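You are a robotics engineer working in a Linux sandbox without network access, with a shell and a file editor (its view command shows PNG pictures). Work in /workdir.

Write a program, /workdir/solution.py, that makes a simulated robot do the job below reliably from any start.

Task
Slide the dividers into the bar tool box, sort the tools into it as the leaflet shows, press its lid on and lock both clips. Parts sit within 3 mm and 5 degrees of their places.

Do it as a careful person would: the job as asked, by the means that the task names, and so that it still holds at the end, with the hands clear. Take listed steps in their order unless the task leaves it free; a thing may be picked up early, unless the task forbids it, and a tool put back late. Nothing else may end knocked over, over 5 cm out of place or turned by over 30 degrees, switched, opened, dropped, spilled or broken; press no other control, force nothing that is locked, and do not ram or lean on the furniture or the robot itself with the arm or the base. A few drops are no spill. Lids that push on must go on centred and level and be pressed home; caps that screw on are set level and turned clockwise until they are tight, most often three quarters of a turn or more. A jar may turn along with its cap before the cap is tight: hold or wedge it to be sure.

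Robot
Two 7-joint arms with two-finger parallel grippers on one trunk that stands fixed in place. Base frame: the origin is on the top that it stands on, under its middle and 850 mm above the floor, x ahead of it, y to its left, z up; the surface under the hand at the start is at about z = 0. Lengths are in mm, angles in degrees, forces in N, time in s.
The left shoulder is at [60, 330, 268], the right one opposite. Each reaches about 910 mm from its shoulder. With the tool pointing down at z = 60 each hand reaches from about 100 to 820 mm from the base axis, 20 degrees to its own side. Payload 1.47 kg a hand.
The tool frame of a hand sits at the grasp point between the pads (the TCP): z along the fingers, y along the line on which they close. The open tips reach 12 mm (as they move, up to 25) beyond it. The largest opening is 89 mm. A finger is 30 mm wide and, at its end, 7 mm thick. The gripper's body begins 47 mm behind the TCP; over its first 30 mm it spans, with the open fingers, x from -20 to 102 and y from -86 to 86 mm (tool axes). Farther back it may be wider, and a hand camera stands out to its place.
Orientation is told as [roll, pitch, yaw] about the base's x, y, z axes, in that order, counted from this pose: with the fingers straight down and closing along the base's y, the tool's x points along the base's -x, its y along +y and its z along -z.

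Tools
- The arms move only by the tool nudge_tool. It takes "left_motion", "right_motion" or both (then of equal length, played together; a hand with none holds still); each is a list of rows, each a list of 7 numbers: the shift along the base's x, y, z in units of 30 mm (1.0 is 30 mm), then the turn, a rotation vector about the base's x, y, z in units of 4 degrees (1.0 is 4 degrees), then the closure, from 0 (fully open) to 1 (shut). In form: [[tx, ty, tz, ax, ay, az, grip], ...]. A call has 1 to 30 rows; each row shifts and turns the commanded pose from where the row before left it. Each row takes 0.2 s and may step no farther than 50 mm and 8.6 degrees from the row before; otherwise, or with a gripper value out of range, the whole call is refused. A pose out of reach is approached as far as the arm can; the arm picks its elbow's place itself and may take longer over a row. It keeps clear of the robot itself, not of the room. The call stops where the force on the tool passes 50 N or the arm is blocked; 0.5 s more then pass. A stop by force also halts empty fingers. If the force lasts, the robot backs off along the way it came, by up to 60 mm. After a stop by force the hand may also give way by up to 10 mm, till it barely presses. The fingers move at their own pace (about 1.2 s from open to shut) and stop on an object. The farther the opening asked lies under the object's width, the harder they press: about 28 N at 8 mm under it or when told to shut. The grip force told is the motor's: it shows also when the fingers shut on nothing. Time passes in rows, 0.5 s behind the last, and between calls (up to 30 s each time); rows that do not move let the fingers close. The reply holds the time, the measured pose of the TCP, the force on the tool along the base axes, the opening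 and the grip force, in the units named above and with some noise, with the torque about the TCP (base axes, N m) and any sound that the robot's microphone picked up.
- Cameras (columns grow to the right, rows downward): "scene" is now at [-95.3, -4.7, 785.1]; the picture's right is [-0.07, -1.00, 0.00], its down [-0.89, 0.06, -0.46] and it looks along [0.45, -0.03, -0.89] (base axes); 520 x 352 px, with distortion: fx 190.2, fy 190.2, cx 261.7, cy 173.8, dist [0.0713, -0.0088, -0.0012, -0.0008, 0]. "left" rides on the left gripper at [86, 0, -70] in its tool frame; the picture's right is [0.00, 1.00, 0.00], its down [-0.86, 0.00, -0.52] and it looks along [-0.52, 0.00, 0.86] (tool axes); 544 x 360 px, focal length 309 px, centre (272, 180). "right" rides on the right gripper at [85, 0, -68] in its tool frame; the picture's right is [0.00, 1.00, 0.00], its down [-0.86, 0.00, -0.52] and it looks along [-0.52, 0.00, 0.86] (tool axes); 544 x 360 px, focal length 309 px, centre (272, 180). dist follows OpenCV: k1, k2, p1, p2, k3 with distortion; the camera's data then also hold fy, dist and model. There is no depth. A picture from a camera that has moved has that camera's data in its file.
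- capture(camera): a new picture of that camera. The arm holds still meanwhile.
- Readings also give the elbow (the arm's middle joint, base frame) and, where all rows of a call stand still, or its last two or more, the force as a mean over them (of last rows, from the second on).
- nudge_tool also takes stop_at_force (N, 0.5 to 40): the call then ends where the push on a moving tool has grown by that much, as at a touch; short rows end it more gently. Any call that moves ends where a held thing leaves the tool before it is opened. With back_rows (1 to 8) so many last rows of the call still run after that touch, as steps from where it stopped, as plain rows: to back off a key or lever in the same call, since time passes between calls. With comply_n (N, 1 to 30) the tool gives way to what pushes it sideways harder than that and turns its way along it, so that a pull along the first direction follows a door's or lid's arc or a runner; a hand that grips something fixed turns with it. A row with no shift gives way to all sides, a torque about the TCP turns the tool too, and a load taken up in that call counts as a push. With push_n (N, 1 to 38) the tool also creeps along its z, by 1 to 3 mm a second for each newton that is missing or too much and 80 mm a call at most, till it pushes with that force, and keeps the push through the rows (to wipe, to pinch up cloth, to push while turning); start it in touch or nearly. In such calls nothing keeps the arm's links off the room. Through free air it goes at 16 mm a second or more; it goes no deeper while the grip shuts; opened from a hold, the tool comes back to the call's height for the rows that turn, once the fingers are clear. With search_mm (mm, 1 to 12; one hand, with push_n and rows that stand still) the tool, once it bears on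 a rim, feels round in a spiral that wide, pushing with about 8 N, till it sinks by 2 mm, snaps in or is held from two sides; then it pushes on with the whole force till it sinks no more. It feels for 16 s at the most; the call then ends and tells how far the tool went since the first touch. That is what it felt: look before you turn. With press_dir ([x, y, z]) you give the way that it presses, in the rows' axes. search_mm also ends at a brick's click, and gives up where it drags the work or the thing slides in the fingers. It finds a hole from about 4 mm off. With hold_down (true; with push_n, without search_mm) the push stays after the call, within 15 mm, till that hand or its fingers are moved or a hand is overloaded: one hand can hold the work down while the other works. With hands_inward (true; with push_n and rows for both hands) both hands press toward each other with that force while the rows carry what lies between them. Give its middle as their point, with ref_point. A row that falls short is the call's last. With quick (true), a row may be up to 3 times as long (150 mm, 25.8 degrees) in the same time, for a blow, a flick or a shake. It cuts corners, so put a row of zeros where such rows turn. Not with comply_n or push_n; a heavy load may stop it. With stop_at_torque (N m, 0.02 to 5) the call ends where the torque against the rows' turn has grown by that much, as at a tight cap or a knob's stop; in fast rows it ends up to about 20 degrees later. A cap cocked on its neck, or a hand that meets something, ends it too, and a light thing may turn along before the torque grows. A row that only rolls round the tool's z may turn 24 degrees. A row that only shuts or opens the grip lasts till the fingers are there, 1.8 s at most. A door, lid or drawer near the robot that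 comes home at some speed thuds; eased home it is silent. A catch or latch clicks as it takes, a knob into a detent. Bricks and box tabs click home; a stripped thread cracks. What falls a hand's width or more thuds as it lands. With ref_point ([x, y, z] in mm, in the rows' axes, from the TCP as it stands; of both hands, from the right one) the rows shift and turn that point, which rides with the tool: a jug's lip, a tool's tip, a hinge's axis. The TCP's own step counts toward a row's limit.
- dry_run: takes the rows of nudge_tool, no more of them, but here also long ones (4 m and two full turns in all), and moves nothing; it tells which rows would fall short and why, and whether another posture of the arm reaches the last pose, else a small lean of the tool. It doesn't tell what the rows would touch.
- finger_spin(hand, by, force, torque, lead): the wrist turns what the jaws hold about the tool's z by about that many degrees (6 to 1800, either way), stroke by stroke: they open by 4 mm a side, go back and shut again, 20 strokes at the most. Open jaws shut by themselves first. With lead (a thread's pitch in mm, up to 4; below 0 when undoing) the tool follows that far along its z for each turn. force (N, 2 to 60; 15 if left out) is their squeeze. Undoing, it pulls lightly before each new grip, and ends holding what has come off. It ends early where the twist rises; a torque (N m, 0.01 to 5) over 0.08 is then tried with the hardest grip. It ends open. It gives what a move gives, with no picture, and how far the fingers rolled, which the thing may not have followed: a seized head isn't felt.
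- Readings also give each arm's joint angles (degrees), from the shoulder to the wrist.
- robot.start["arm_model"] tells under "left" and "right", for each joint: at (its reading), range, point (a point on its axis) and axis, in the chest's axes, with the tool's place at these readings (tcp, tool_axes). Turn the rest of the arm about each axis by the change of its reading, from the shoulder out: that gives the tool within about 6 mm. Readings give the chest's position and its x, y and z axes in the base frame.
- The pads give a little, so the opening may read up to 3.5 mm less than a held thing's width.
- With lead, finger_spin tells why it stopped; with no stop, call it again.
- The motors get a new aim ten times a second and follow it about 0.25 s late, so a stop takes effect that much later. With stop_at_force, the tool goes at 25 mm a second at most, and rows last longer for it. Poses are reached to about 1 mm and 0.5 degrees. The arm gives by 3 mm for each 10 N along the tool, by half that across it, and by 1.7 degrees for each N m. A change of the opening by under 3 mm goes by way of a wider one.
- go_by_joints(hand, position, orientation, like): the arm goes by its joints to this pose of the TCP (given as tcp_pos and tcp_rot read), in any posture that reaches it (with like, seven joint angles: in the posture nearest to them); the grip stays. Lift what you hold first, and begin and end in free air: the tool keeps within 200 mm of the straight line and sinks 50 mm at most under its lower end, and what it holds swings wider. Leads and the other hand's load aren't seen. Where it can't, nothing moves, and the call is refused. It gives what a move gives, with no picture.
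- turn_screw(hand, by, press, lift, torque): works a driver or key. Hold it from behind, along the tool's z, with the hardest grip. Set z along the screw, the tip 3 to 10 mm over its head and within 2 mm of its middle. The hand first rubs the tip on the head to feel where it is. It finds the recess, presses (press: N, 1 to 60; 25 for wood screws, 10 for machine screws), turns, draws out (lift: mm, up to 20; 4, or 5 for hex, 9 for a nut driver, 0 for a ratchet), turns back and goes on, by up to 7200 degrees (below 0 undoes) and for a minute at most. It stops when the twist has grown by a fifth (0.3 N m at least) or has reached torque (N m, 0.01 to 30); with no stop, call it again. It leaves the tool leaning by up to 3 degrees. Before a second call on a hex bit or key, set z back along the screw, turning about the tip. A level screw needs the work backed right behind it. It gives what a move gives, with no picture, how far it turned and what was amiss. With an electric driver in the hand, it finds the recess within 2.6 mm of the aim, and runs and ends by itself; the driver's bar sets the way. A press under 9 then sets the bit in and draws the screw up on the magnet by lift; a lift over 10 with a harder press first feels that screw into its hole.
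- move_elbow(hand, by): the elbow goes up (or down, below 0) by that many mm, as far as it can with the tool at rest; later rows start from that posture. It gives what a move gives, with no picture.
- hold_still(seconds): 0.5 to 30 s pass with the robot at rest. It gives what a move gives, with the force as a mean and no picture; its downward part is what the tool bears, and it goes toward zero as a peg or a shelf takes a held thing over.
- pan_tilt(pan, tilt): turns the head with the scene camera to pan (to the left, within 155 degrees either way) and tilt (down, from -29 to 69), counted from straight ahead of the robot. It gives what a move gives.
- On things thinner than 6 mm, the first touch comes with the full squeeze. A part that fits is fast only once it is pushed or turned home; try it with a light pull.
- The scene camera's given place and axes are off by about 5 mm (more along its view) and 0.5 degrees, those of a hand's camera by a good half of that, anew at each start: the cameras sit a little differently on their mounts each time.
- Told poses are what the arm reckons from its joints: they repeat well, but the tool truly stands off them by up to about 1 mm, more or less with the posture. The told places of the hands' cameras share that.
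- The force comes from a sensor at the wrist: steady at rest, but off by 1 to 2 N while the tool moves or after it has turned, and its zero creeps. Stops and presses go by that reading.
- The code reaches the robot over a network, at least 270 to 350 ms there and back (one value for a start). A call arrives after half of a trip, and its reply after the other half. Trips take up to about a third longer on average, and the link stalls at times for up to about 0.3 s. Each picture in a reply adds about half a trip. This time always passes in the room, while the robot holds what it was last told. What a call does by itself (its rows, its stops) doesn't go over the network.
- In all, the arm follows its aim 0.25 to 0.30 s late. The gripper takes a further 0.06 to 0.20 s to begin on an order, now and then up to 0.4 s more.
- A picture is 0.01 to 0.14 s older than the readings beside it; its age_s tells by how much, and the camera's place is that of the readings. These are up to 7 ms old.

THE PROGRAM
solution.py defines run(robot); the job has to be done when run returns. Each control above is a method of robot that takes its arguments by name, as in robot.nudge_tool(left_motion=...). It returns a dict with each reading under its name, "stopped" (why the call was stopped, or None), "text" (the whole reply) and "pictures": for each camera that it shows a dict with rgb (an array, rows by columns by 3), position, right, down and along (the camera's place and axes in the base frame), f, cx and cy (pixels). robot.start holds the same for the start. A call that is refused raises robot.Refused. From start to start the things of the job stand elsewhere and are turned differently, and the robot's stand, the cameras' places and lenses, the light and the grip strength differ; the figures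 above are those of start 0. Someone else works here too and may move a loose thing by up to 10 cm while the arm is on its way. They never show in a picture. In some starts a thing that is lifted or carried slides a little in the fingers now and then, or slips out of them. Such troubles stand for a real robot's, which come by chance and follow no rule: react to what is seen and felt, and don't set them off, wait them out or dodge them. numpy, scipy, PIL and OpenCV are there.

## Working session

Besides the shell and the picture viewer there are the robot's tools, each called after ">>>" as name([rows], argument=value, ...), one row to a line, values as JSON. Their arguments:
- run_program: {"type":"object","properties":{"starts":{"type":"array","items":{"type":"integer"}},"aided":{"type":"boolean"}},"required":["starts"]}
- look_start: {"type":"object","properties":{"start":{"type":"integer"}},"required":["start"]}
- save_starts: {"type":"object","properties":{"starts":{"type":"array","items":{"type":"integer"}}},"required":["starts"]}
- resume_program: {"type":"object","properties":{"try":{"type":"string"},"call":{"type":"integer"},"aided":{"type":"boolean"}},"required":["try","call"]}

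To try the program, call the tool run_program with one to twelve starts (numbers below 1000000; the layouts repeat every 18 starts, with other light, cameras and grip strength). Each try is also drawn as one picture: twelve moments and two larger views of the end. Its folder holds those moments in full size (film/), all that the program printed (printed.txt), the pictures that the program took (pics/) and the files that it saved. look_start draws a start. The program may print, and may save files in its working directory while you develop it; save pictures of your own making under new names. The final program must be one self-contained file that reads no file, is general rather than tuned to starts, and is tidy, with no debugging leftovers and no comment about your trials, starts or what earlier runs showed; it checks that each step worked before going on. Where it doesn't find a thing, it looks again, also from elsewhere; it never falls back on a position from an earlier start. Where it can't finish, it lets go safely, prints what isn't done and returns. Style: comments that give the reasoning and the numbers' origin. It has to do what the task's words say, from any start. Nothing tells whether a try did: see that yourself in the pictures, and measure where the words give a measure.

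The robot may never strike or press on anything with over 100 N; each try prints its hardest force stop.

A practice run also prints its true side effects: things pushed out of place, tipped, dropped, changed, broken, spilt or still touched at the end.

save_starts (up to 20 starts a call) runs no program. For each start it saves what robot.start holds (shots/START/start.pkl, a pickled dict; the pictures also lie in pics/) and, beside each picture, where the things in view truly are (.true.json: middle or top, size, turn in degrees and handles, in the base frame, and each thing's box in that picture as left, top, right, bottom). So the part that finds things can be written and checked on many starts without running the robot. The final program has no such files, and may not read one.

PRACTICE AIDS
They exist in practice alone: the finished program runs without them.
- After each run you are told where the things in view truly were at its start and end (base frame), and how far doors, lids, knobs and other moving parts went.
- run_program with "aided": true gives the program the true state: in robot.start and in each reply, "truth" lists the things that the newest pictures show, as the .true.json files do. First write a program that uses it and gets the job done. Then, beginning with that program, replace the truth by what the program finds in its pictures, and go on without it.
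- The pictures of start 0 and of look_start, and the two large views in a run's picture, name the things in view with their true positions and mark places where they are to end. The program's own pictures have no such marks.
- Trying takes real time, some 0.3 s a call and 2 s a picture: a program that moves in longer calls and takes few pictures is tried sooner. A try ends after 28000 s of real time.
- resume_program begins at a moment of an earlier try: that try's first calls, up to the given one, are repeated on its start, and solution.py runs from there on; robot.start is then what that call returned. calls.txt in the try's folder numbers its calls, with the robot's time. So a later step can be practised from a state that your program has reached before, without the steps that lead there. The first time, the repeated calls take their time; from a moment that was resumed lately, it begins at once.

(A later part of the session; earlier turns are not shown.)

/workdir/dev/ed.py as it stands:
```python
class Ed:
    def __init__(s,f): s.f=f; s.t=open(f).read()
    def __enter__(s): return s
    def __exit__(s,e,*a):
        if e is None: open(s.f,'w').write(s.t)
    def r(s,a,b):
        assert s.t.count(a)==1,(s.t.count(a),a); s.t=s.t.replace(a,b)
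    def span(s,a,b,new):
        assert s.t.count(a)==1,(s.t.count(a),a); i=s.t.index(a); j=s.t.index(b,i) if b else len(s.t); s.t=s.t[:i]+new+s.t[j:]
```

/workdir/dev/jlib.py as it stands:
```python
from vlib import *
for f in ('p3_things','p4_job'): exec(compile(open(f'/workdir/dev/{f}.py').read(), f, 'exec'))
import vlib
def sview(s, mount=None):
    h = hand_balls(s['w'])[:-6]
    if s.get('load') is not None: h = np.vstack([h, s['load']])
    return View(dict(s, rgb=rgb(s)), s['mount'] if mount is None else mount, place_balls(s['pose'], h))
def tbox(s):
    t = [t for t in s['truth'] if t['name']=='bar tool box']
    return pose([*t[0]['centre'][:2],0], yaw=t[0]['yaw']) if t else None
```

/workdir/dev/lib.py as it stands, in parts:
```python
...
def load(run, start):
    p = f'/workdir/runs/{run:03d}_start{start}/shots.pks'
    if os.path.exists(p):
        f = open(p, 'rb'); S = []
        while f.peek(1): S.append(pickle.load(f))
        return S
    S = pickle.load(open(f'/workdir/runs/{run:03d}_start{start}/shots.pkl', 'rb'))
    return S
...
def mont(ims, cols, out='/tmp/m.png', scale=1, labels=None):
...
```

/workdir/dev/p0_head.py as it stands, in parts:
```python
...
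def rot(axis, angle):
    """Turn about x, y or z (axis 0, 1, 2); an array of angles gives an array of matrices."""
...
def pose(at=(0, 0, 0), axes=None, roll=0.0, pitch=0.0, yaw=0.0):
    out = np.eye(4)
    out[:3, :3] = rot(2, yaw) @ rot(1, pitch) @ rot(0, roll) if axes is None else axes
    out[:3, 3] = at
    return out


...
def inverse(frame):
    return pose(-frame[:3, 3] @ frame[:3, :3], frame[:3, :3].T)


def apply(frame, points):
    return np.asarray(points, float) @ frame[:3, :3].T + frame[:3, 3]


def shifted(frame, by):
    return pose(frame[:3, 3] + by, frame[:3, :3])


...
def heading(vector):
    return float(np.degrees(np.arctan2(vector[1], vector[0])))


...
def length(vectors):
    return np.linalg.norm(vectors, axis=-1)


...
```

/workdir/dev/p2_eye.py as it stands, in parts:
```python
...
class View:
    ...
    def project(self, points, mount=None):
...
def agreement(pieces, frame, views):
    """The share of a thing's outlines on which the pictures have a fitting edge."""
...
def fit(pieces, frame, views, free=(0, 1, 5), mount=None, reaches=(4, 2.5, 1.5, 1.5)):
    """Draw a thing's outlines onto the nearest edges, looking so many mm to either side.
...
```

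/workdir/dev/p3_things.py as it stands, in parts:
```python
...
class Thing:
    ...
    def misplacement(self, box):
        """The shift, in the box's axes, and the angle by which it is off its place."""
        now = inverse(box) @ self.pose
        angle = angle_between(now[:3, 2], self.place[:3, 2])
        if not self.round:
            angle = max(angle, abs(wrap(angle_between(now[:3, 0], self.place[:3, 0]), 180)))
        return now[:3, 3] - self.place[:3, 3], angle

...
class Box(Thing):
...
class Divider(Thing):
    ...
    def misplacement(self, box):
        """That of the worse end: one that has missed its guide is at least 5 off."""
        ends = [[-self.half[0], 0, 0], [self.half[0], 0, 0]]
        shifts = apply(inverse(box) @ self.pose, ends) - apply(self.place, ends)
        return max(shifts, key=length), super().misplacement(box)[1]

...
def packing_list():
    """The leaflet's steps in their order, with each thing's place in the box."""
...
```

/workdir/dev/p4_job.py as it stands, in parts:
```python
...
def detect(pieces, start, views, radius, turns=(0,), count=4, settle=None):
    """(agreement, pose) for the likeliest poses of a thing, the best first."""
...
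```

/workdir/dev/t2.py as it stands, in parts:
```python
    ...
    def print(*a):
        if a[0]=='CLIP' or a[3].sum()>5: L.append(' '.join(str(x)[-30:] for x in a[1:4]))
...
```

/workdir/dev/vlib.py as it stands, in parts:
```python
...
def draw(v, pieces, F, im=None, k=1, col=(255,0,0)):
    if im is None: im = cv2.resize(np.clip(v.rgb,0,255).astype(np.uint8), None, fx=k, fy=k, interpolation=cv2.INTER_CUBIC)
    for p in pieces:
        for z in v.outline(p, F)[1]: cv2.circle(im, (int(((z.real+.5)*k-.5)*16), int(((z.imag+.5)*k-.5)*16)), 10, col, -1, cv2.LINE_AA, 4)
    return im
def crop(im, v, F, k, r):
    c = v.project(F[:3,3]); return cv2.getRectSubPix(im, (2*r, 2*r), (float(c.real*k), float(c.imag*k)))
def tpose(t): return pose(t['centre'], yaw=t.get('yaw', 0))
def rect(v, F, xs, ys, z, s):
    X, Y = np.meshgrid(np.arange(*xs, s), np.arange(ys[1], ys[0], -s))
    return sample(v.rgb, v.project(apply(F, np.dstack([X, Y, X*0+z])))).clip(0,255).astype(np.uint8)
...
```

>>> run_program(starts=[0,7,9,10], aided=true)

```text
start 0: the program ran to its end; ended at 1293 s after 679 calls; force stops 0; side effects: none; picture: runs/025_start0/film.png
truly, at the start (base frame, mm): bar tool box middle [333.0, -66.0, 43.0], turned -90.0 degrees; long divider middle [345.0, 371.0, 34.0], turned 0.0 degrees; cross divider middle [420.0, 331.0, 34.0], turned 0.0 degrees; cross divider middle [270.0, 331.0, 34.0], turned 0.0 degrees; short divider middle [250.0, 291.0, 34.0], turned 0.0 degrees; sticker roll middle [270.0, 237.0, 26.0], turned -90.0 degrees; spare charger middle [511.0, 55.0, 29.0], turned 47.0 degrees; cased whisk middle [564.0, 282.0, 53.0], turned -8.0 degrees; straw bundle middle [336.0, -253.0, 15.0], turned -5.0 degrees; straw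 bundle middle [319.0, -290.0, 15.0], turned -5.0 degrees; small measuring cup middle [87.0, 31.0, 24.0], turned -180.0 degrees; small measuring cup middle [301.0, 447.0, 24.0], turned 71.0 degrees; small measuring cup middle [461.0, 136.0, 30.0], turned -79.0 degrees; tool box lid middle [314.0, -410.0, 24.0], turned -5.0 degrees; right lid clip middle [333.0, -204.0, 58.0], turned to 149.5 degrees (shut 0.0, open 150.0); tool box leaflet middle [666.0, -37.0, 133.0], turned -91.0 degrees
truly, at the end (base frame, mm): bar tool box middle [347.0, -57.0, 43.0], turned -90.0 degrees; long divider middle [389.0, -56.0, 32.0], turned -90.0 degrees; cross divider middle [322.0, -17.0, 32.0], turned 1.0 degrees; cross divider middle [322.0, -98.0, 32.0], turned 1.0 degrees; short divider middle [322.0, 24.0, 32.0], turned 90.0 degrees; sticker roll middle [289.0, 25.0, 24.0], turned -163.0 degrees; spare charger middle [356.0, 22.0, 33.0], turned -90.0 degrees; cased whisk middle [320.0, -137.0, 31.0], turned -90.0 degrees; straw bundle middle [406.0, -58.0, 13.0], turned 90.0 degrees; straw bundle middle [427.0, -58.0, 13.0], turned 90.0 degrees; small measuring cup middle [321.0, -56.0, 56.0], turned -126.0 degrees; small measuring cup middle [322.0, -56.0, 42.0], turned -55.0 degrees; small measuring cup middle [322.0, -57.0, 28.0], turned -42.0 degrees; tool box lid middle [347.0, -57.0, 97.0], turned -90.0 degrees; water pitcher lid middle [616.0, 488.0, 288.0], turned -111.0 degrees; right tool tray middle [317.0, -374.0, 5.0], turned -95.0 degrees
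truly, parts that move: right lid clip turns from 0 (shut) to 150 (open) degrees: 149.5 at the start, -0 to 150 on the way, -0 at the end; left lid clip turns from 0 (shut) to 150 (open) degrees: 149.5 at the start, -0 to 150 on the way, -0 at the end; middle bench drawer slides from 0 (shut) to 340 (open) mm: 0 at the start, 0 to 0 on the way, 0 at the end

start 7: the program ran to its end; ended at 1338 s after 694 calls; force stops 0; side effects: none; picture: runs/025_start7/film.png
truly, at the start (base frame, mm): bar tool box middle [259.0, -118.0, 43.0], turned 179.0 degrees; long divider middle [345.0, 371.0, 34.0], turned 0.0 degrees; cross divider middle [420.0, 331.0, 34.0], turned 0.0 degrees; cross divider middle [270.0, 331.0, 34.0], turned 0.0 degrees; short divider middle [250.0, 291.0, 34.0], turned 0.0 degrees; sticker roll middle [352.0, 467.0, 20.0], turned -120.0 degrees; spare charger middle [541.0, 241.0, 29.0], turned 157.0 degrees; cased whisk middle [388.0, 184.0, 59.0], turned 93.0 degrees; straw bundle middle [358.0, -257.0, 15.0], turned 1.0 degrees; straw bundle middle [345.0, -295.0, 15.0], turned 1.0 degrees; small measuring cup middle [98.0, 150.0, 24.0], turned 124.0 degrees; small measuring cup middle [288.0, 50.0, 24.0], turned 112.0 degrees; small measuring cup middle [485.0, -78.0, 24.0], turned 94.0 degrees; tool box lid middle [353.0, -415.0, 24.0], turned 1.0 degrees; left lid clip middle [398.0, -120.0, 58.0], turned to 149.6 degrees (shut 0.0, open 150.0); left tool tray middle [345.0, 255.0, 10.0], turned -90.0 degrees
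truly, at the end (base frame, mm): bar tool box middle [265.0, -99.0, 43.0], turned 180.0 degrees; long divider middle [265.0, -141.0, 32.0], turned 0.0 degrees; cross divider middle [305.0, -74.0, 32.0], turned -90.0 degrees; cross divider middle [225.0, -75.0, 32.0], turned -90.0 degrees; short divider middle [346.0, -74.0, 32.0], turned 0.0 degrees; sticker roll middle [346.0, -41.0, 24.0], turned -7.0 degrees; spare charger middle [345.0, -108.0, 33.0], turned 180.0 degrees; cased whisk middle [184.0, -72.0, 31.0], turned 0.0 degrees; straw bundle middle [264.0, -158.0, 13.0], turned 180.0 degrees; straw bundle middle [267.0, -178.0, 13.0], turned 180.0 degrees; small measuring cup middle [265.0, -74.0, 42.0], turned 158.0 degrees; small measuring cup middle [266.0, -73.0, 56.0], turned 94.0 degrees; small measuring cup middle [265.0, -73.0, 28.0], turned -124.0 degrees; tool box lid middle [265.0, -99.0, 97.0], turned 0.0 degrees; water pitcher lid middle [616.0, 488.0, 288.0], turned -111.0 degrees
truly, parts that move: left lid clip turns from 0 (shut) to 150 (open) degrees: 149.6 at the start, 149.6 to 150 on the way, 150 at the end; right lid clip turns from 0 (shut) to 150 (open) degrees: 149.6 at the start, 149.6 to 150 on the way, 150 at the end; middle bench drawer slides from 0 (shut) to 340 (open) mm: 0 at the start, 0 to 0 on the way, 0 at the end

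start 9: the program ran to its end; ended at 2220 s after 1289 calls; force stops 0; side effects: none; picture: runs/025_start9/film.png
truly, at the start (base frame, mm): bar tool box middle [379.0, -60.0, 43.0], turned 18.0 degrees; long divider middle [364.0, 355.0, 34.0], turned -3.0 degrees; cross divider middle [437.0, 311.0, 34.0], turned -3.0 degrees; cross divider middle [287.0, 319.0, 34.0], turned -3.0 degrees; short divider middle [265.0, 280.0, 34.0], turned -3.0 degrees; sticker roll middle [22.0, 197.0, 20.0], turned -141.0 degrees; spare charger middle [353.0, 444.0, 29.0], turned 155.0 degrees; cased whisk middle [135.0, 104.0, 53.0], turned -67.0 degrees; straw bundle middle [385.0, -243.0, 15.0], turned -2.0 degrees; straw bundle middle [370.0, -280.0, 15.0], turned -2.0 degrees; small measuring cup middle [248.0, 147.0, 30.0], turned -113.0 degrees; small measuring cup middle [343.0, 142.0, 30.0], turned -88.0 degrees; small measuring cup middle [444.0, 224.0, 30.0], turned -150.0 degrees; tool box lid middle [372.0, -401.0, 24.0], turned -2.0 degrees; water pitcher lid middle [616.0, 488.0, 288.0], turned -111.0 degrees; right lid clip middle [511.0, -17.0, 58.0], turned to 149.6 degrees (shut 0.0, open 150.0)
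truly, at the end (base frame, mm): bar tool box middle [397.0, -89.0, 43.0], turned 15.0 degrees; long divider middle [386.0, -49.0, 32.0], turned 15.0 degrees; cross divider middle [364.0, -123.0, 32.0], turned -74.0 degrees; cross divider middle [443.0, -103.0, 32.0], turned -75.0 degrees; short divider middle [326.0, -134.0, 32.0], turned 16.0 degrees; sticker roll middle [335.0, -167.0, 24.0], turned -157.0 degrees; spare charger middle [317.0, -103.0, 33.0], turned -165.0 degrees; cased whisk middle [491.0, -90.0, 31.0], turned -164.0 degrees; straw bundle middle [379.0, -31.0, 13.0], turned 15.0 degrees; straw bundle middle [375.0, -12.0, 13.0], turned -165.0 degrees; small measuring cup middle [405.0, -113.0, 28.0], turned -115.0 degrees; small measuring cup middle [405.0, -113.0, 42.0], turned -126.0 degrees; small measuring cup middle [404.0, -113.0, 56.0], turned 171.0 degrees; tool box lid middle [397.0, -89.0, 97.0], turned 15.0 degrees; water pitcher lid middle [616.0, 488.0, 288.0], turned -111.0 degrees
truly, parts that move: right lid clip turns from 0 (shut) to 150 (open) degrees: 149.6 at the start, 149.6 to 150 on the way, 150 at the end; left lid clip turns from 0 (shut) to 150 (open) degrees: 149.6 at the start, 149.6 to 150 on the way, 150 at the end; middle bench drawer slides from 0 (shut) to 340 (open) mm: 0 at the start, 0 to 0 on the way, 0 at the end

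start 10: the program ran to its end; ended at 749 s after 381 calls; force stops 0; side effects: none; picture: runs/025_start10/film.png
truly, at the start (base frame, mm): bar tool box middle [289.0, -200.0, 43.0], turned 170.0 degrees; long divider middle [295.0, 271.0, 34.0], turned 0.0 degrees; cross divider middle [370.0, 231.0, 34.0], turned 0.0 degrees; cross divider middle [220.0, 231.0, 34.0], turned 0.0 degrees; short divider middle [200.0, 191.0, 34.0], turned 0.0 degrees; sticker roll middle [497.0, 170.0, 20.0], turned -169.0 degrees; spare charger middle [274.0, -26.0, 29.0], turned 142.0 degrees; cased whisk middle [400.0, 145.0, 59.0], turned -90.0 degrees; straw bundle middle [296.0, -356.0, 15.0], turned 0.0 degrees; straw bundle middle [283.0, -394.0, 15.0], turned 0.0 degrees; small measuring cup middle [191.0, 90.0, 30.0], turned -159.0 degrees; small measuring cup middle [6.0, 149.0, 24.0], turned 7.0 degrees; small measuring cup middle [324.0, 353.0, 24.0], turned -84.0 degrees; tool box lid middle [289.0, -514.0, 24.0], turned 0.0 degrees; left lid clip middle [425.0, -225.0, 58.0], turned to 149.6 degrees (shut 0.0, open 150.0); water pitcher lid middle [566.0, 388.0, 288.0], turned -111.0 degrees
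truly, at the end (base frame, mm): bar tool box middle [291.0, -196.0, 43.0], turned 169.0 degrees; long divider middle [284.0, -237.0, 32.0], turned -12.0 degrees; cross divider middle [336.0, -180.0, 32.0], turned -101.0 degrees; cross divider middle [257.0, -164.0, 32.0], turned -101.0 degrees; short divider middle [375.0, -187.0, 32.0], turned -11.0 degrees; sticker roll middle [383.0, -154.0, 24.0], turned 106.0 degrees; spare charger middle [371.0, -219.0, 33.0], turned 169.0 degrees; cased whisk middle [217.0, -154.0, 31.0], turned -12.0 degrees; straw bundle middle [296.0, -356.0, 15.0], turned 0.0 degrees; straw bundle middle [276.0, -271.0, 13.0], turned -11.0 degrees; small measuring cup middle [296.0, -173.0, 28.0], turned -117.0 degrees; small measuring cup middle [296.0, -173.0, 56.0], turned 49.0 degrees; small measuring cup middle [296.0, -173.0, 42.0], turned -24.0 degrees; tool box lid middle [289.0, -514.0, 24.0], turned 0.0 degrees; water pitcher lid middle [566.0, 388.0, 288.0], turned -111.0 degrees; right tool tray middle [289.0, -478.0, 5.0], turned -90.0 degrees
truly, parts that move: left lid clip turns from 0 (shut) to 150 (open) degrees: 149.6 at the start, 149.6 to 150 on the way, 150 at the end; right lid clip turns from 0 (shut) to 150 (open) degrees: 149.6 at the start, 149.6 to 150 on the way, 150 at the end
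```

```bash
cd /workdir; dev/sum.py 25
```

```text
== 0 {stok}{lon#48[0,-1,0]}{lef#75[0,-1,0]}
   right cross#96|L45.9|L45.7|I 0.46 [-0.5 0 0 ] 0.4 t([0,0,0],0,0)
{sho#137[-1,1,0]}
   charger#158|I 0.89 [ 2.2 0.3 0 ] 2.1 t([2,2,0],0,0)|L20.9|!Trouble it was not where it had been seen|I 0.90 [ 2.1 0.3 0 ] 2.0 t([2,2,0],0,0)|L21.0|!Trouble it was not where it had been seen|I 0.94 [ 1.9 0.6 0 ] 1.1 t([2,2,0],0,0)

   sticker roll#199|!Trouble it was not where it had been seen|I 0.98 0.23 [-8.8 -0.1 0 ] 0.0 t([-9,1,0],0,0)|I 0.98 [-1.2 0.1 0 ] 0.0 t([-1,1,0],0,0)
{cup#245[0,0,0]}{cup#264[0,0,0]}{cup#287[-1,0,0]}
   whisk#310|L12.9|I 0.63 [ 0.3 7.7 0 ] 1.5 t([-3,3,0],90,1)|I 0.69 0.55 [-3.7 -4.6 0 ] 0.8 t([-4,-5,0],90,0)|I 0.67 [-3.2 -0.4 0 ] 0.9 t([-3,-1,0],90,0)|I 0.68 [-1.4 -0.8 0 ] 1.8 t([0,-1,0],90,0)
{whi#361[0,0,0]}{bla#382[1,-1,0]}
   lid#403|L8.5|I 0.87 [0 -4.4 0 ] 0.0 t([0,0,0],0,0)|L11.0|L10.9|L10.8|L7.4|I 0.81 [ 0.1 -4.5 0 ] 0.0 t([0,0,0],0,0)|I 0.93 [ 0.2 -4.4 0 ] 0.1 t([0,0,0],0,0)|I 0.88 [ 0.4 -4.4 0 ] 0.0 t([0,0,0],0,0)|I 0.93 [ 0.4 -4.4 0 ] 0.0 t([0,0,0],0,0)|L11.2|L11.1|L10.9|L7.7|I 0.81 [ 0.3 -3.5 0 ] 1.1 t([0,0,0],0,0)|L13.3|L10.5|L7.3|I 0.88 [0 -4.6 0 ] 0.1 t([0,0,0],0,0)|L11.5|L10.6|L10.7|L7.3|I 0.88 [ 0.1 3. 0 ] 1.0 t([0,0,0],0,0)|I 0.90 [ 0.6 -4.5 0 ] 0.0 t([0,0,0],0,0)|L11.3 x2|I 0.92 [ 0.3 2.8 0 ] 1.0 t([0,0,0],0,0)|L12.0|I 0.92 [ 0.1 2.4 0 ] 0.9 t([0,0,0],0,0)

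   right clip#630|CLIP right 60 x2

   left clip#658|CLIP right 60|!NoWay the left arm finds no clear way to [ 392. -128. |CLIP left 60|VERDICT {'whisk': ([-1, -3, 0], 90, 0)} []|real 2077 cpu 40
== 7 {stok}
   long#45|L17.3|I 0.71 [0  0.1 13.3] 0.0 t([0,1,0],0,0)|L9.7|I 0.73 [0. 0.1 0. ] 0.0 t([1,0,0],0,0)
{lef#82[0,0,0]}{rig#104[-1,0,0]}{sho#125[0,0,0]}
   charger#150|L6.0|I 0.92 [0.8 0.5 0. ] 0.1 t([1,1,0],0,-1)
{sti#174[-1,1,0]}{cup#208[0,0,0]}{cup#227[2,-2,0]}
   cup 3#250|I 1.00 [ 3.3 -1.2 0. ] 0.0 t([4,-1,0],0,0)|I 0.99 [-0.6 0.2 0. ] 0.0 t([0,0,0],0,0)

   whisk#299|!NoWay the left arm fell short|L10.8|I 0.55 [-9.3 7.2 0 ] 1.8 t([5,2,0],90,0)|I 0.69 0.54 [-5.8 -5.2 0 ] 3.5 t([-3,-6,0],90,-1)|I 0.50 [-2.8 -1. 0 ] 2.5 t([4,-1,0],90,0)|I 0.61 0.56 [-1.6 -1.6 0 ] 3.1 t([1,-2,0],90,0)
{whi#374[-2,-1,0]}
   black straws#396|REF x3|!NoWay the left arm fell short|I 0.71 0.32 [ 1.  1.7 0 ] 0.5 t([0,0,0],0,-1)

   lid#441|L8.2|I 0.77 [ 0.7 4.3 0 ] 0.1 t([0,0,0],0,-1)|I 0.82 [ 0.5 4.2 0 ] 0.1 t([0,0,0],0,-1)|L7.6|I 0.81 [ 0.6 4.3 0 ] 0.1 t([0,0,0],0,0)|I 0.79 [ 0.3 4.3 0 ] 0.1 t([0,0,0],0,0)|L8.1|I 0.80 [ 0.5 4.3 0 ] 0.1 t([0,0,0],0,0)|L7.8|I 0.78 [ 0.4 4.3 0 ] 0.1 t([0,0,0],0,0)|L11.2|L11.4|L12.3|I 0.78 [ 0.6 4.1 0 ] 0.1 t([0,0,0],0,0)|I 0.81 [ 0.4 4.4 0 ] 0.1 t([0,0,0],0,0)|L8.0|I 0.79 [ 0.2 4.2 0 ] 0.1 t([0,0,0],0,0)|I 0.76 [ 0.4 4.2 0 ] 0.0 t([0,0,0],0,0)|I 0.79 [ 0.3 4.4 0 ] 0.1 t([0,0,0],0,0)|I 0.76 [ 0.3 4.2 0 ] 0.1 t([0,0,0],0,0)|L11.1|L11.0|L7.6|I 0.79 [ 0.7 4.3 0 ] 0.1 t([0,0,0],0,0)|L12.6|L10.2|!Trouble lid: it does not stay in its place|VERDICT {'white straws': ([-3, 0, 0], 0, 0)} []|real 2055 cpu 40
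== 9 {stok}{lon#44[1,0,0]}{lef#71[1,0,0]}
   right cross#92|L7.9|L75.2|L62.4|L47.3|L47.2 x3|!Trouble it does not go down into its place|L31.4|L38.1|L37.9|L38.3|L48.5|L37.9|L38.0|!Trouble it does not go down into its place|L8.2|L56.8|L61.9|L59.7|L56.5|L56.4|L52.5|!Trouble it does not go down into its place|L7.6|I 0.66 [-0.7 0  0.4] 0.2 t([0,0,0],0,0)

   short#330|L16.1|L92.0|L14.9|L90.0|L13.6|L88.9|L12.0|L88.4|L11.5|L88.4|L11.9|L87.3|!Trouble it does not go down into its place|L7.8|I 0.57 [0  1.1 0. ] 1.1 t([0,1,0],0,0)

   charger#430|I 0.61 [-4.2 -0.8 0 ] 0.6 t([0,0,0],0,0)|I 0.60 [-4.2 0.3 0 ] 0.6 t([0,0,0],0,0)|L20.2|!Trouble it was not where it had been seen|I 0.55 [-4.5 0.9 0 ] 1.9 t([0,0,0],0,0)|L20.0|!Trouble it was not where it had been seen|I 0.58 [-4.2 0.7 0 ] 3.2 t([0,0,0],0,0)|L20.1|!Trouble it was not where it had been seen|I 0.56 [-4.9 1.1 0 ] 1.5 t([0,-1,0],0,0)|L20.2|!Trouble it was not where it had been seen|I 0.75 [-1.3 0.4 0 ] 4.2 t([0,-1,0],0,0)

   sticker roll#494|RELAY x2|REF x8|!NoWay the left arm finds no clear way to [191. 500. 15|RELAY x2|REF x8|!NoWay the left arm finds no clear way to [ 19. 191. 15|RELAY x2|REF x7|!NoWay the left arm finds no clear way to [340. 488. 15|RELAY x2|!NoWay the left arm finds no clear way to [ 25. 188. 15|RELAY x2|!NoWay the left arm finds no clear way to [ 9. 189. 151|RELAY x2|!NoWay the left arm finds no clear way to [191. 500. 15|RELAY x2|REF x7|!NoWay the left arm finds no clear way to [ 20. 188. 15|RELAY x2|!Lost it slipped out of the left hand|HUNT sticker roll|RELAY x2|I 0.86 0.35 [-6.8 -1. 0 ] 0.0 t([-6,-1,0],0,0)|I 0.88 [ 0.7 -0.3 0 ] 0.0 t([1,0,0],0,0)
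{cup#669[-1,0,0]}{cup#692[-1,-1,0]}{cup#711[0,0,0]}
   whisk#730|L10.7|I 0.63 0.40 [-6.8 -1.1 0 ] 0.0 t([-6,-1,0],90,0)|L7.5|I 0.63 0.36 [-4.4 -1.5 0 ] 0.1 t([-4,-2,0],90,0)|I 0.63 [-3. -0.6 0 ] 0.0 t([-3,-1,0],90,0)|I 0.62 0.51 [-1.5 -1.2 0 ] 0.0 t([-1,-2,0],90,0)
{whi#786[-2,0,0]}{bla#811[-2,2,0]}
   lid#832|!Lost it slipped out of the right hand|HUNT lid|I 0.89 [-0.2 3.3 0 ] 1.0 t([0,0,0],0,0)|I 0.77 [-0.5 4.2 0 ] 0.1 t([0,0,0],0,0)|L11.2|L11.0 x2|I 0.80 [-0.4 4.3 0 ] 0.2 t([0,0,0],0,0)|L10.9 x2|L11.1|I 0.77 [-0.7 4.3 0 ] 0.1 t([0,0,0],0,0)|I 0.89 [ 0.1 4.1 0 ] 0.1 t([0,0,0],0,0)|L11.2|L10.8|L11.1|L10.0|I 0.89 [-0.5 4.3 0 ] 0.1 t([0,0,0],0,0)|L11.3|L11.5 x2|L7.8|I 0.91 [-0.4 3.2 0 ] 1.0 t([0,0,0],0,0)|I 0.80 [-0.5 3.2 0 ] 1.1 t([0,0,0],0,0)|L13.8|I 0.77 [-0.6 4.4 0 ] 0.1 t([0,0,0],0,0)|I 0.88 [-0.3 4.1 0 ] 0.4 t([0,0,0],0,0)|I 0.84 [-0.6 4.2 0 ] 0.0 t([0,0,0],0,0)|I 0.90 [-0.1 3.8 0 ] 0.6 t([0,0,0],0,0)|L11.2|L11.4|L11.2|L7.4|I 0.92 [-0.4 4.4 0 ] 0.0 t([0,0,0],0,0)|L10.9|L11.3|L11.7|L7.8|I 0.90 [-0.4 4.3 0 ] 0.0 t([0,0,0],0,0)|L11.6|L10.6|L11.5|L7.6|I 0.91 [-0.6 4.4 0 ] 0.1 t([0,0,0],0,0)|L11.5|L11.3 x2|L7.7|I 0.90 [-0.3 4.3 0 ] 0.0 t([0,0,0],0,0)|L11.3 x2|L11.5|L7.9|!Trouble lid: i
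== 10 {stok}{lon#45[0,-1,0]}{lef#71[0,-1,0]}{rig#93[-1,0,0]}{sho#125[1,-1,0]}{cha#150[-2,-2,0]}{sti#173[-1,-1,0]}{cup#205[-1,-2,0]}{cup#224[0,0,0]}
   cup 3#248|!NoWay the left arm finds no clear way to [ 3. 147. 178|!NoWay the right arm finds no clear way to [-33. 149. 1|!NoWay the right arm finds no clear way to [-43. 166. 1|!NoWay the right arm finds no clear way to [-38. 150. 1|!NoWay the right arm finds no clear way to [-52. 149. 1|REF x5|!NoWay the right arm finds no clear way to [-63. 168. 1|I 1.00 [-0.2 1. 0 ] 0.0 t([0,0,0],0,0)

   whisk#286|L10.4|I 0.54 [-8.4 -8.5 0 ] 4.3 t([-5,-2,0],90,1)|I 0.49 [-3.2 6.5 0 ] 5.4 t([-1,4,0],90,-1)|I 0.63 [-5.7 -1.7 0 ] 0.1 t([-2,-1,0],90,0)|I 0.66 0.52 [-0.2 -1.4 0 ] 1.4 t([1,-1,0],90,-1)

   white straws#343|L7.2|I 0.62 [ 0.9 -0.9 0 ] 0.2 t([-1,-3,0],0,0)

   black straws#369|!NoWay no hand can get at the black straws x12|!Trouble black straws: no hand can get at the black str|VERDICT {'white straws': ([-1, -3, 0], 0, 0), 'black straws': ([-1, 18, 0], 0, 0), 'lid': ([-64, 312, -73], 0, 11)} []|real 1091 cpu 46
```

```bash
cd /workdir; cat > dev/lg <<'E'
#!/bin/bash
# lg RUN START FROM TO [width]
awk -v a=$3 -v b=$4 '/^   #/{n=substr($1,2)+0} n>=a && n<=b' /workdir/runs/$(printf %03d $1)_start$2/log.txt | grep -v ' captu ' | sed -E "s/ t=[0-9.]+//; s/'stop_at_force': /f/; s/stopped in row [0-9]+ \([a-z]+ hand\)://; s/nudge //; s/ T\[[^]]*\]//; s/^ +//; s/ +/ /g; s/\.0\b//g" | cut -c1-${5:-170}
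E
chmod +x dev/lg; dev/lg 25 9 94 114; echo; dev/lg 25 9 334 350; echo; dev/lg 25 0 112 120
```

```text
SPOT right cross divider True 0.82 [282. 319. 34.] err [-4.6 0.3 -0.5] -0.1
CHOOSE right cross divider left 4.3 grasp 1.3 13 
#95 l d=[0,0,0] [288,356.3,165.7] [0,31.2,89.9] F[0.4,-0.7,-0.5] w=26.7/0
#96 go_by l [291.1,318.8,169.1] [0.2,-20,176.9] F[0.1,0.2,0.8] w=26.7/0 q[3,-26,-1,150,0,76,0]
#97 l d=[-0,0,-72.3] [291,318.6,96.4] [-0.2,-20.2,177] F[0.3,0,0.3] w=26.7/0.1
STILL right cross divider True 0.89
#99 l {f4} d=[0.1,0.2,-41.6] [291.6,318.6,55] [-0.2,-20.2,177.1] F[-0.6,-0.1,0.1] w=26.7/0.1
#100 l d=[0,0,0] [291.5,318.6,55] [0.2,-19.9,176.9] F[-0.5,0.6,0.3] w=13.2/27.9
#101 l d=[0,0,14] [291.1,318.6,69.6] [0.2,-19.8,176.9] F[-0.5,0.3,0.1] w=12.7/27.9 INHAND[4,0,0] tilt 0/20
#102 l d=[0,0,100.3] [290.7,318.8,169.9] [0.2,-19.9,176.9] F[-0.1,0.2,-0.1] w=12.7/28.3 INHAND[4,0,-1] tilt 0/20
#103 go_by l [428.8,-82.3,169.2] [-0.2,-20.1,108.3] F[-0.3,0.4,-0.4] w=12.7/27.7 q[52,35,-1,76,-6,88,-19] INHAND[4,-1,-2] tilt 1/0
STILL box True 0.51
#105 l d=[-1.3,3.2,-16.2] [427.2,-78.6,152.6] [0.3,-20,108.1] F[-0.2,0.2,-0.6] w=12.7/27.9 INHAND[5,0,-2] tilt 0/0
#106 l {f3} d=[0.3,-0.5,-27.6] [427.7,-79.2,134.2] [0.3,-20,108.1] F[-0.4,0.1,-0.1] w=12.7/27.6 INHAND[5,-1,-2] tilt 1/0 FORCE
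#107 l {f3} d=[-0.2,0.1,-9.2] [428,-79.6,132.9] [0.1,-19.9,108.4] F[0.4,0.2,-0.3] w=12.7/27.5 INHAND[5,0,-2] tilt 2/0 FORCE
left 7.9
#108 l d=[1.2,-4.5,1] [429,-84.2,134.2] [-0.5,-19.8,108.6] F[0.1,0.3,-0.4] w=12.7/28.3 INHAND[4,0,-2] tilt 2/1
#109 l {f6} d=[-0,0.8,-85.2] [428.6,-84.3,131.8] [-0.4,-19.9,108.6] F[0,-0.2,-0.2] w=12.7/28.1 INHAND[4,-1,-2] tilt 3/0 FORCE
#110 l {f6} d=[0.4,0.9,-82.8] [429.1,-83.8,130] [-0.4,-19.7,108.6] F[-0.4,0.4,-1] w=12.7/27.8 INHAND[5,0,-2] tilt 8/0 FORCE
#111 l {f6} d=[-0.1,0.4,-81] [428.7,-83.5,126.5] [0.1,-20.2,108.4] F[0.2,-0.1,0] w=12.7/27.8 INHAND[5,0,-2] tilt 10/0 FORCE
#112 l {f6} d=[0.3,0.1,-77.5] [428.8,-84.3,124.2] [0,-19.6,108.4] F[-0.1,0.3,-0.3] w=13.2/27.9 INHAND[5,0,-2] tilt 13/0 FORCE
left 75.2
#113 l d=[0,0,45.3] [428.8,-84,169.1] [0.1,-20.1,108.4] F[-0.1,0.3,-0.6] w=13.2/27.6 INHAND[5,-1,-2] tilt 13/0
#114 go_by l [428.4,-82.9,168.8] [0.1,-20.1,108.4] F[0.1,0.1,-0.2] w=13.2/28.2 q[51,36,0,76,-7,88,-19] INHAND[5,0,-2] tilt 13/0

SPOT box True 0.89 0.22 [383. -72. 0.] err [ -1.3 0. -43. ] 0.1
#335 go_by r [284.3,247.2,147.8] [0,30.8,-60] F[0.6,0.2,5.6] w=88.8/0.2 q[50,24,14,106,34,38,-83]
SPOT short divider True 0.71 0.66 [275. 281. 34.] err [10.2 -1.2 -0.5] -0.4
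CHOOSE short divider right 0.3 grasp 0 3 
#337 r d=[0,0,0] [285.6,246.5,148.2] [0,31.2,-60.1] F[0.8,0.2,5.5] w=16.5/0.1
#338 go_by r [275.1,280.5,179.6] [0.2,-0.1,176.5] F[1,-1.3,10.5] w=16.5/0 q[60,39,16,70,-10,72,79]
#339 r d=[0.1,0.3,-71.7] [275.4,280.8,108.4] [-0.3,0,176.6] F[0.8,-1.3,10.9] w=16.5/0.1
STILL short divider True 0.71
#341 r {f4} d=[-0.2,-0,-42.5] [275.2,280.8,65.6] [0.2,0.3,176.7] F[-0.1,0,0] w=16.5/0.1
#342 r d=[0,0,0] [275.1,280.7,65.6] [0.2,0.2,176.7] F[-0.2,0,0.1] w=2.7/24.6
#343 r d=[0,0,14] [275.2,280.6,79.9] [0.2,0.2,176.7] F[0.1,0.1,0.2] w=2.7/24.6
#344 r d=[0,0,100] [275.4,281.1,180.6] [0.1,0.3,176.7] F[0,0.1,0] w=2.7/25.3
#345 go_by r [311.9,-118.8,179.6] [-0.1,0.2,-164] F[-0.1,0.1,-0.3] w=2.7/25 q[38,-25,2,149,1,55,23] INHAND[-9,0,4] tilt 4/0
STILL box True 0.70
#347 r d=[3.4,1.3,-16] [315.4,-117,163.4] [0,-0.3,-163.7] F[-0.2,0,-0.3] w=2.7/25.4 INHAND[-9,-1,4] tilt 3/0
#348 r {f3} d=[-0.1,-0.5,-27.8] [315.8,-116.6,151.7] [0,-0.4,-163.7] F[-0.5,-0.3,0.7] w=2.7/24.5 INHAND[-10,0,5] tilt 3/0 FORCE
#349 r {f3} d=[-0.5,-0.9,-16.1] [316,-116.5,151.7] [0,-0.3,-163.6] F[-0.3,0,0.2] w=2.7/25.3 INHAND[-10,0,5] tilt 3/0 FORCE
left 16.1
#350 r d=[-5.8,-2.5,1] [309.5,-119.7,153.1] [-0.1,0.2,-164.1] F[0.1,-0.1,-0.2] w=2.7/24.8 INHAND[-10,0,4] tilt 4/0

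STILL box True 0.74
#113 r d=[3.6,0.4,-16.1] [311.5,-103,154.5] [0.4,0,179.9] F[-0.1,-0.1,-0.7] w=12.9/27.6 INHAND[-1,0,0] tilt 1/0
#114 r {f3} d=[0,-0.3,-27.4] [311.6,-104,126.8] [-0.2,0.2,-179.6] F[0,-0.1,-0.5] w=12.9/27.9 INHAND[-1,0,-1] tilt 0/0
#115 r d=[-5.4,0.7,1.3] [306.9,-103.1,128.4] [-0.1,-0.2,-179.6] F[1.1,0.4,-0.2] w=12.9/27.9 INHAND[-1,0,-1] tilt 0/0
#116 r {f6} d=[0.1,-0.2,-77.3] [306.3,-103.2,98.5] [0.1,0,-179.5] F[-0.4,-0.1,-0.3] w=13.3/27.5 INHAND[-1,0,-1] tilt 3/0 FORCE
#117 r {f6} d=[0.7,-0.1,-47.4] [307.2,-102.6,97] [0,0.1,180] F[1.1,0.2,0.1] w=13.3/28.1 INHAND[-1,0,-1] tilt 4/0 FORCE
left 45.9
#118 r d=[0,0,74.2] [306.7,-103.1,170.9] [0.1,0,-180] F[0.1,0,-0.6] w=13.3/27.8 INHAND[-1,0,-1] tilt 4/0
#119 go_by r [308.7,-103.3,170.4] [0.1,0,180] F[0,0.2,-0.3] w=13.3/27.4 q[42,-22,0,148,0,54,42] INHAND[-1,1,-1] tilt 4/0
STILL box True 0.60
```

```bash
cd /workdir/dev; python3 - <<'E'
from jlib import *
T={t.name:t for t in packing_list()}
ims=[];L=[]
for run,st,calls in ((25,9,(94,336)),(25,0,None),(25,7,None)):
    S=[s for s in load(run,st) if s['tag'].startswith('locate') and 'divider' in s['tag'] and (calls is None or s['call'] in calls)]
    for s in S[-2:]:
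        th=T[s['tag'][7:]]; v=sview(s); nm=th.name.replace('left ','').replace('right ','')
        t=min([t for t in s['truth'] if t['name']==nm], key=lambda t: abs(v.project(np.array(t['centre']))-v.centre))
        ims.append(rgb(s)); L.append(f"{st} {s['call']} {nm}")
mont(ims,3,labels=L)
E
```

```text
(no output)
```

View /tmp/m.png

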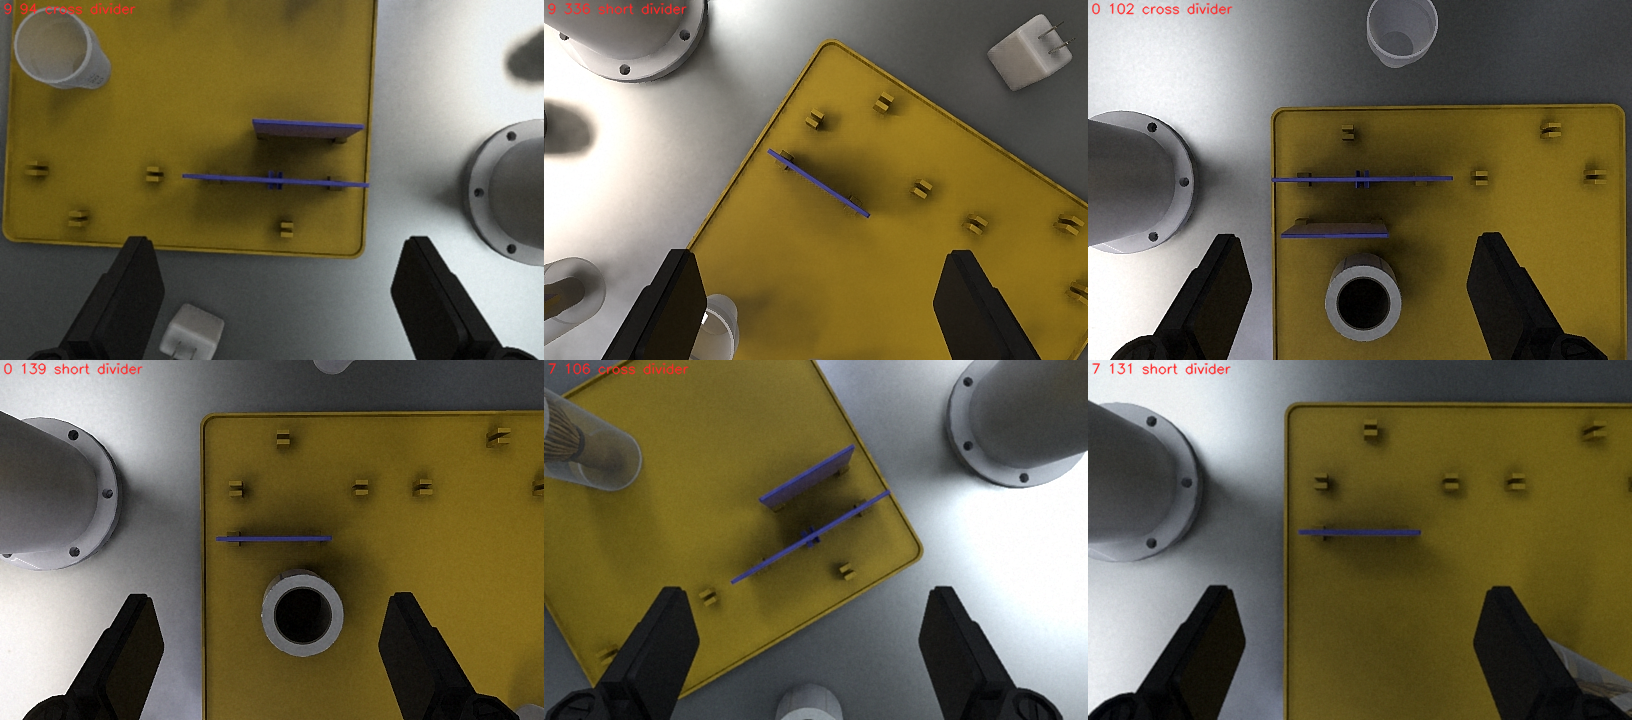

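```bash
cd /workdir/dev; python3 - <<'E'
from ed import Ed
with Ed('p4_job.py') as e:
    e.r('''class Job:
''','''def polish(pieces, frame, views, free=(0, 1, 5)):
    """(agreement, pose) after fits from all round a pose: one alone can stick at a wrong edge."""
    best = agreement(pieces, frame, views), frame
    level = rot(2, heading(frame[:, int(abs(frame[2, 0]) > 0.7)]))
    for _ in range(3):
        score, frame = best
        for offset in itertools.product((0, -5, 5), (0, -5, 5), (0,)):
            found = fit(pieces, shifted(frame, level @ offset), views, free)
            best = max(best, (agreement(pieces, found, views), found), key=lambda pair: pair[0])
        if best[0] < score + 0.02:
            break
    return best


class Job:
''')
E
cat > c2.py <<'E'
from jlib import *
TRUE = {'long': 'long divider', 'left': 'cross divider', 'righ': 'cross divider', 'shor': 'short divider', 'char': 'spare charger', 'stic': 'sticker roll', 'cup ': 'small measuring cup', 'whis': 'cased whisk', 'whit': 'straw bundle', 'blac': 'straw bundle', 'lid': 'tool box lid', 'box': 'bar tool box'}
rng=np.random.default_rng(0)
def shots(runs):
    for run in runs:
        for d in sorted(glob.glob(f'/workdir/runs/{run:03d}_start*')):
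            st=int(d.split('start')[1])
            for s in load(run,st):
                s['id']=f"{run}/{st}/{s['call']}"; yield s
def close(runs,names=None):
    T={t.name:t for t in packing_list()}; R=collections.defaultdict(list)
    for s in shots(runs):
        if not s['tag'].startswith('locate') or s['tag']=='locate box' or not s['truth']: continue
        th=T[s['tag'][7:]]
        if names and th.name[:4] not in names: continue
        v=sview(s); C=[t for t in s['truth'] if t['name']==TRUE[th.name[:4]]]
        if not C or v.told[2,3]>380: continue
        t=min(C, key=lambda t: abs(v.project(np.array(t['centre']))-v.centre)); P=tpose(t)
        if abs(v.project(P[:3,3])-v.centre)>40 or t['tilt']>3 or all(abs(apply(inverse(s['box']),P[:3,3])[:2])<(120,90)): continue
        step=min(15,300/length(th.half[:2])); turns=(0,) if th.round else np.arange(-12,12,step)
        sc,F=detect(th.pieces,P@pose([*rng.normal(0,4,2),0]),[v],18,turns,2)[0]
        sc2,G=polish(th.pieces,F,[v],(0,1) if th.round else (0,1,5))
        R[type(th).__name__].append((length((F-P)[:2,3]),length((G-P)[:2,3]),sc2,s['id']))
    for k,r in R.items():
        a=np.array([x[:3] for x in r]); print(k,len(r),'max',a[:,:2].max(0),'mean',a[:,:2].mean(0),'minscore %.2f'%a[:,2].min(),[(x[3],round(x[1],1)) for x in r if x[1]>3])
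def inspections(runs):
    for s in shots(runs):
        if s['tag']!='locate box' or not s['truth'] or tbox(s) is None: continue
        B=tbox(s); last=None
        for th in packing_list():
            C=[t for t in s['truth'] if t['name']==TRUE[th.name[:4]] and length((apply(inverse(B),t['centre'])-th.place[:3,3])*[1,1.3,3])<15]
            if C: last=th,C[0]
        if last: yield s,B,*last
def insp(runs,names=None,show=None):
    R=collections.defaultdict(list); ims=[]; L=[]
    for s,B,th,t in inspections(runs):
        if names and th.name[:4] not in names or th.name=='lid': continue
        v=sview(s); sb,F=polish(Box.pieces,B,[v]); R['box'].append((length((F-B)[:2,3]),0,sb,s['id']))
        B=pose(B[:3,3],F[:3,:3]); true=apply(inverse(B),t['centre'])
        start=F@th.place; up=th.round and start[2,2]>.9; pieces=getattr(th,'inside',th.pieces)
        sc,G=detect(pieces,start,[v],12,(0,) if up else np.arange(-12,13,3),2)[0]
        sc,G=polish(pieces,G,[v],(0,1) if up else (0,1,5)); th.pose=G
        e=(apply(inverse(F),G[:3,3])-true)[:2]
        if isinstance(th,Divider): e=e*abs(th.place[:2,1])
        R[type(th).__name__].append((length(e),th.misplacement(F)[1],sc,s['id'],e.round(1)))
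        if show and length(e)>show: ims.append(crop(draw(v,pieces,G,k=3),v,G,3,200)); L.append(s['id']+str(e.round(1)))
    for k,r in R.items():
        a=np.array([x[:3] for x in r]); print(k,len(r),'max',a[:,:2].max(0),'mean',a[:,:2].mean(0),'minscore %.2f'%a[:,2].min(),[(x[3],round(float(x[0]),1)) for x in r if x[0]>2.3][:8])
    if ims: mont(ims[:12],4,labels=L)
E
python3 -c "
from c2 import *
close((23,24,25)); insp((25,),show=2.0)"
```

```text
Divider 48 max [18.28 23.27] mean [3.28 2.21] minscore 0.78 [('24/9/51', np.float64(23.3)), ('24/9/101', np.float64(21.4)), ('25/9/242', np.float64(7.4))]
Charger 9 max [2.78 2.77] mean [1.41 1.41] minscore 0.95 []
Roll 18 max [2.65 2.65] mean [1.29 1.29] minscore 0.98 []
Cup 27 max [2.69 2.93] mean [1.36 1.36] minscore 0.79 []
Whisk 6 max [2.54 2.54] mean [1.25 1.25] minscore 0.63 []
WhiteStraws 5 max [2.28 2.28] mean [1.67 1.67] minscore 0.83 []
BlackStraws 6 max [6.21 2.1 ] mean [3.96 1.26] minscore 0.75 []
Lid 16 max [2.54 2.65] mean [2.1  2.15] minscore 0.73 []
box 103 max [2.56 0.  ] mean [1.32 0.  ] minscore 0.83 [('25/0/158', 2.6), ('25/7/231', 2.4), ('25/7/262', 2.4)]
Divider 31 max [0.97 0.87] mean [0.51 0.34] minscore 0.40 []
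Charger 13 max [1.87 4.6 ] mean [1.07 1.86] minscore 0.68 []
Roll 9 max [0.97 0.  ] mean [0.55 0.  ] minscore 0.87 []
Cup 24 max [1.31 0.  ] mean [0.55 0.  ] minscore 0.99 []
Whisk 18 max [18.37 12.77] mean [2.8  2.36] minscore 0.56 [('25/0/332', 8.3), ('25/10/333', 3.7), ('25/7/344', 18.4), ('25/7/355', 2.4), ('25/9/766', 3.5), ('25/9/777', 2.9)]
WhiteStraws 5 max [ 2.55 13.24] mean [1.35 4.75] minscore 0.42 [('25/10/369', 2.6)]
BlackStraws 3 max [2.57 0.49] mean [1.51 0.32] minscore 0.71 [('25/0/403', 2.6)]
```

View /tmp/m.png

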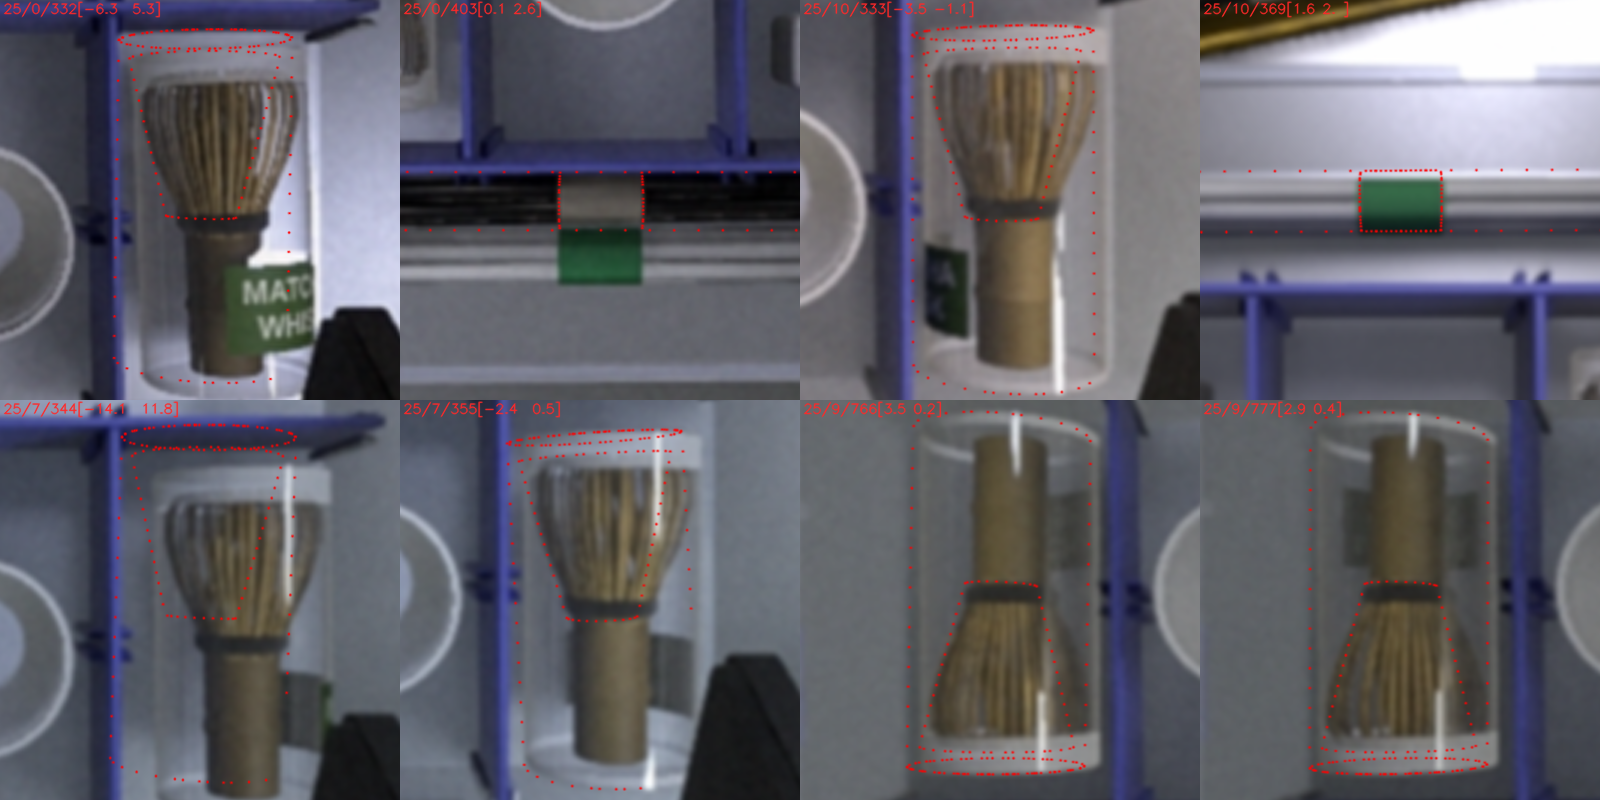

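```bash
cd /workdir/dev; python3 - <<'E'
from ed import Ed
with Ed('p4_job.py') as e:
    e.r('''        for offset in itertools.product((0, -5, 5), (0, -5, 5), (0,)):
''','''        for offset in offsets:
''')
    e.r('''    for _ in range(3):
        score, frame = best''','''    offsets = [(x, y, 0) for x in range(-25, 26, 5) for y in (-5, 0, 5) if abs(x * y) <= 25]
    for _ in range(3):
        score, frame = best''')
from c2 import *
ims=[];L=[]
for s,B,th,t in inspections((25,)):
    if th.name=='whisk' and s['id'] in ('25/10/333','25/9/766','25/7/344') or th.name=='lid' and not any(l.startswith(s['id'][:4]) and 'lid' in l for l in L):
        v=sview(s)
        if th.name=='whisk':
            F=polish(Box.pieces,B,[v])[1]; P=F@pose([*apply(inverse(pose(B[:3,3],F[:3,:3])),t['centre'])[:2],0])
            im=rect(v,P,(-60,60),(-60,60),31,.25)
            for k in range(0,481,40):
                for j in range(0,481,40): cv2.circle(im,(k,j),1,(255,0,0),-1)
        else: im=rgb(s)
        ims.append(im); L.append(s['id']+th.name)
o=np.argsort([l[-1] for l in L],kind='stable'); mont([ims[i] for i in o],3,labels=[L[i] for i in o])
E
```

```text
(no output)
```

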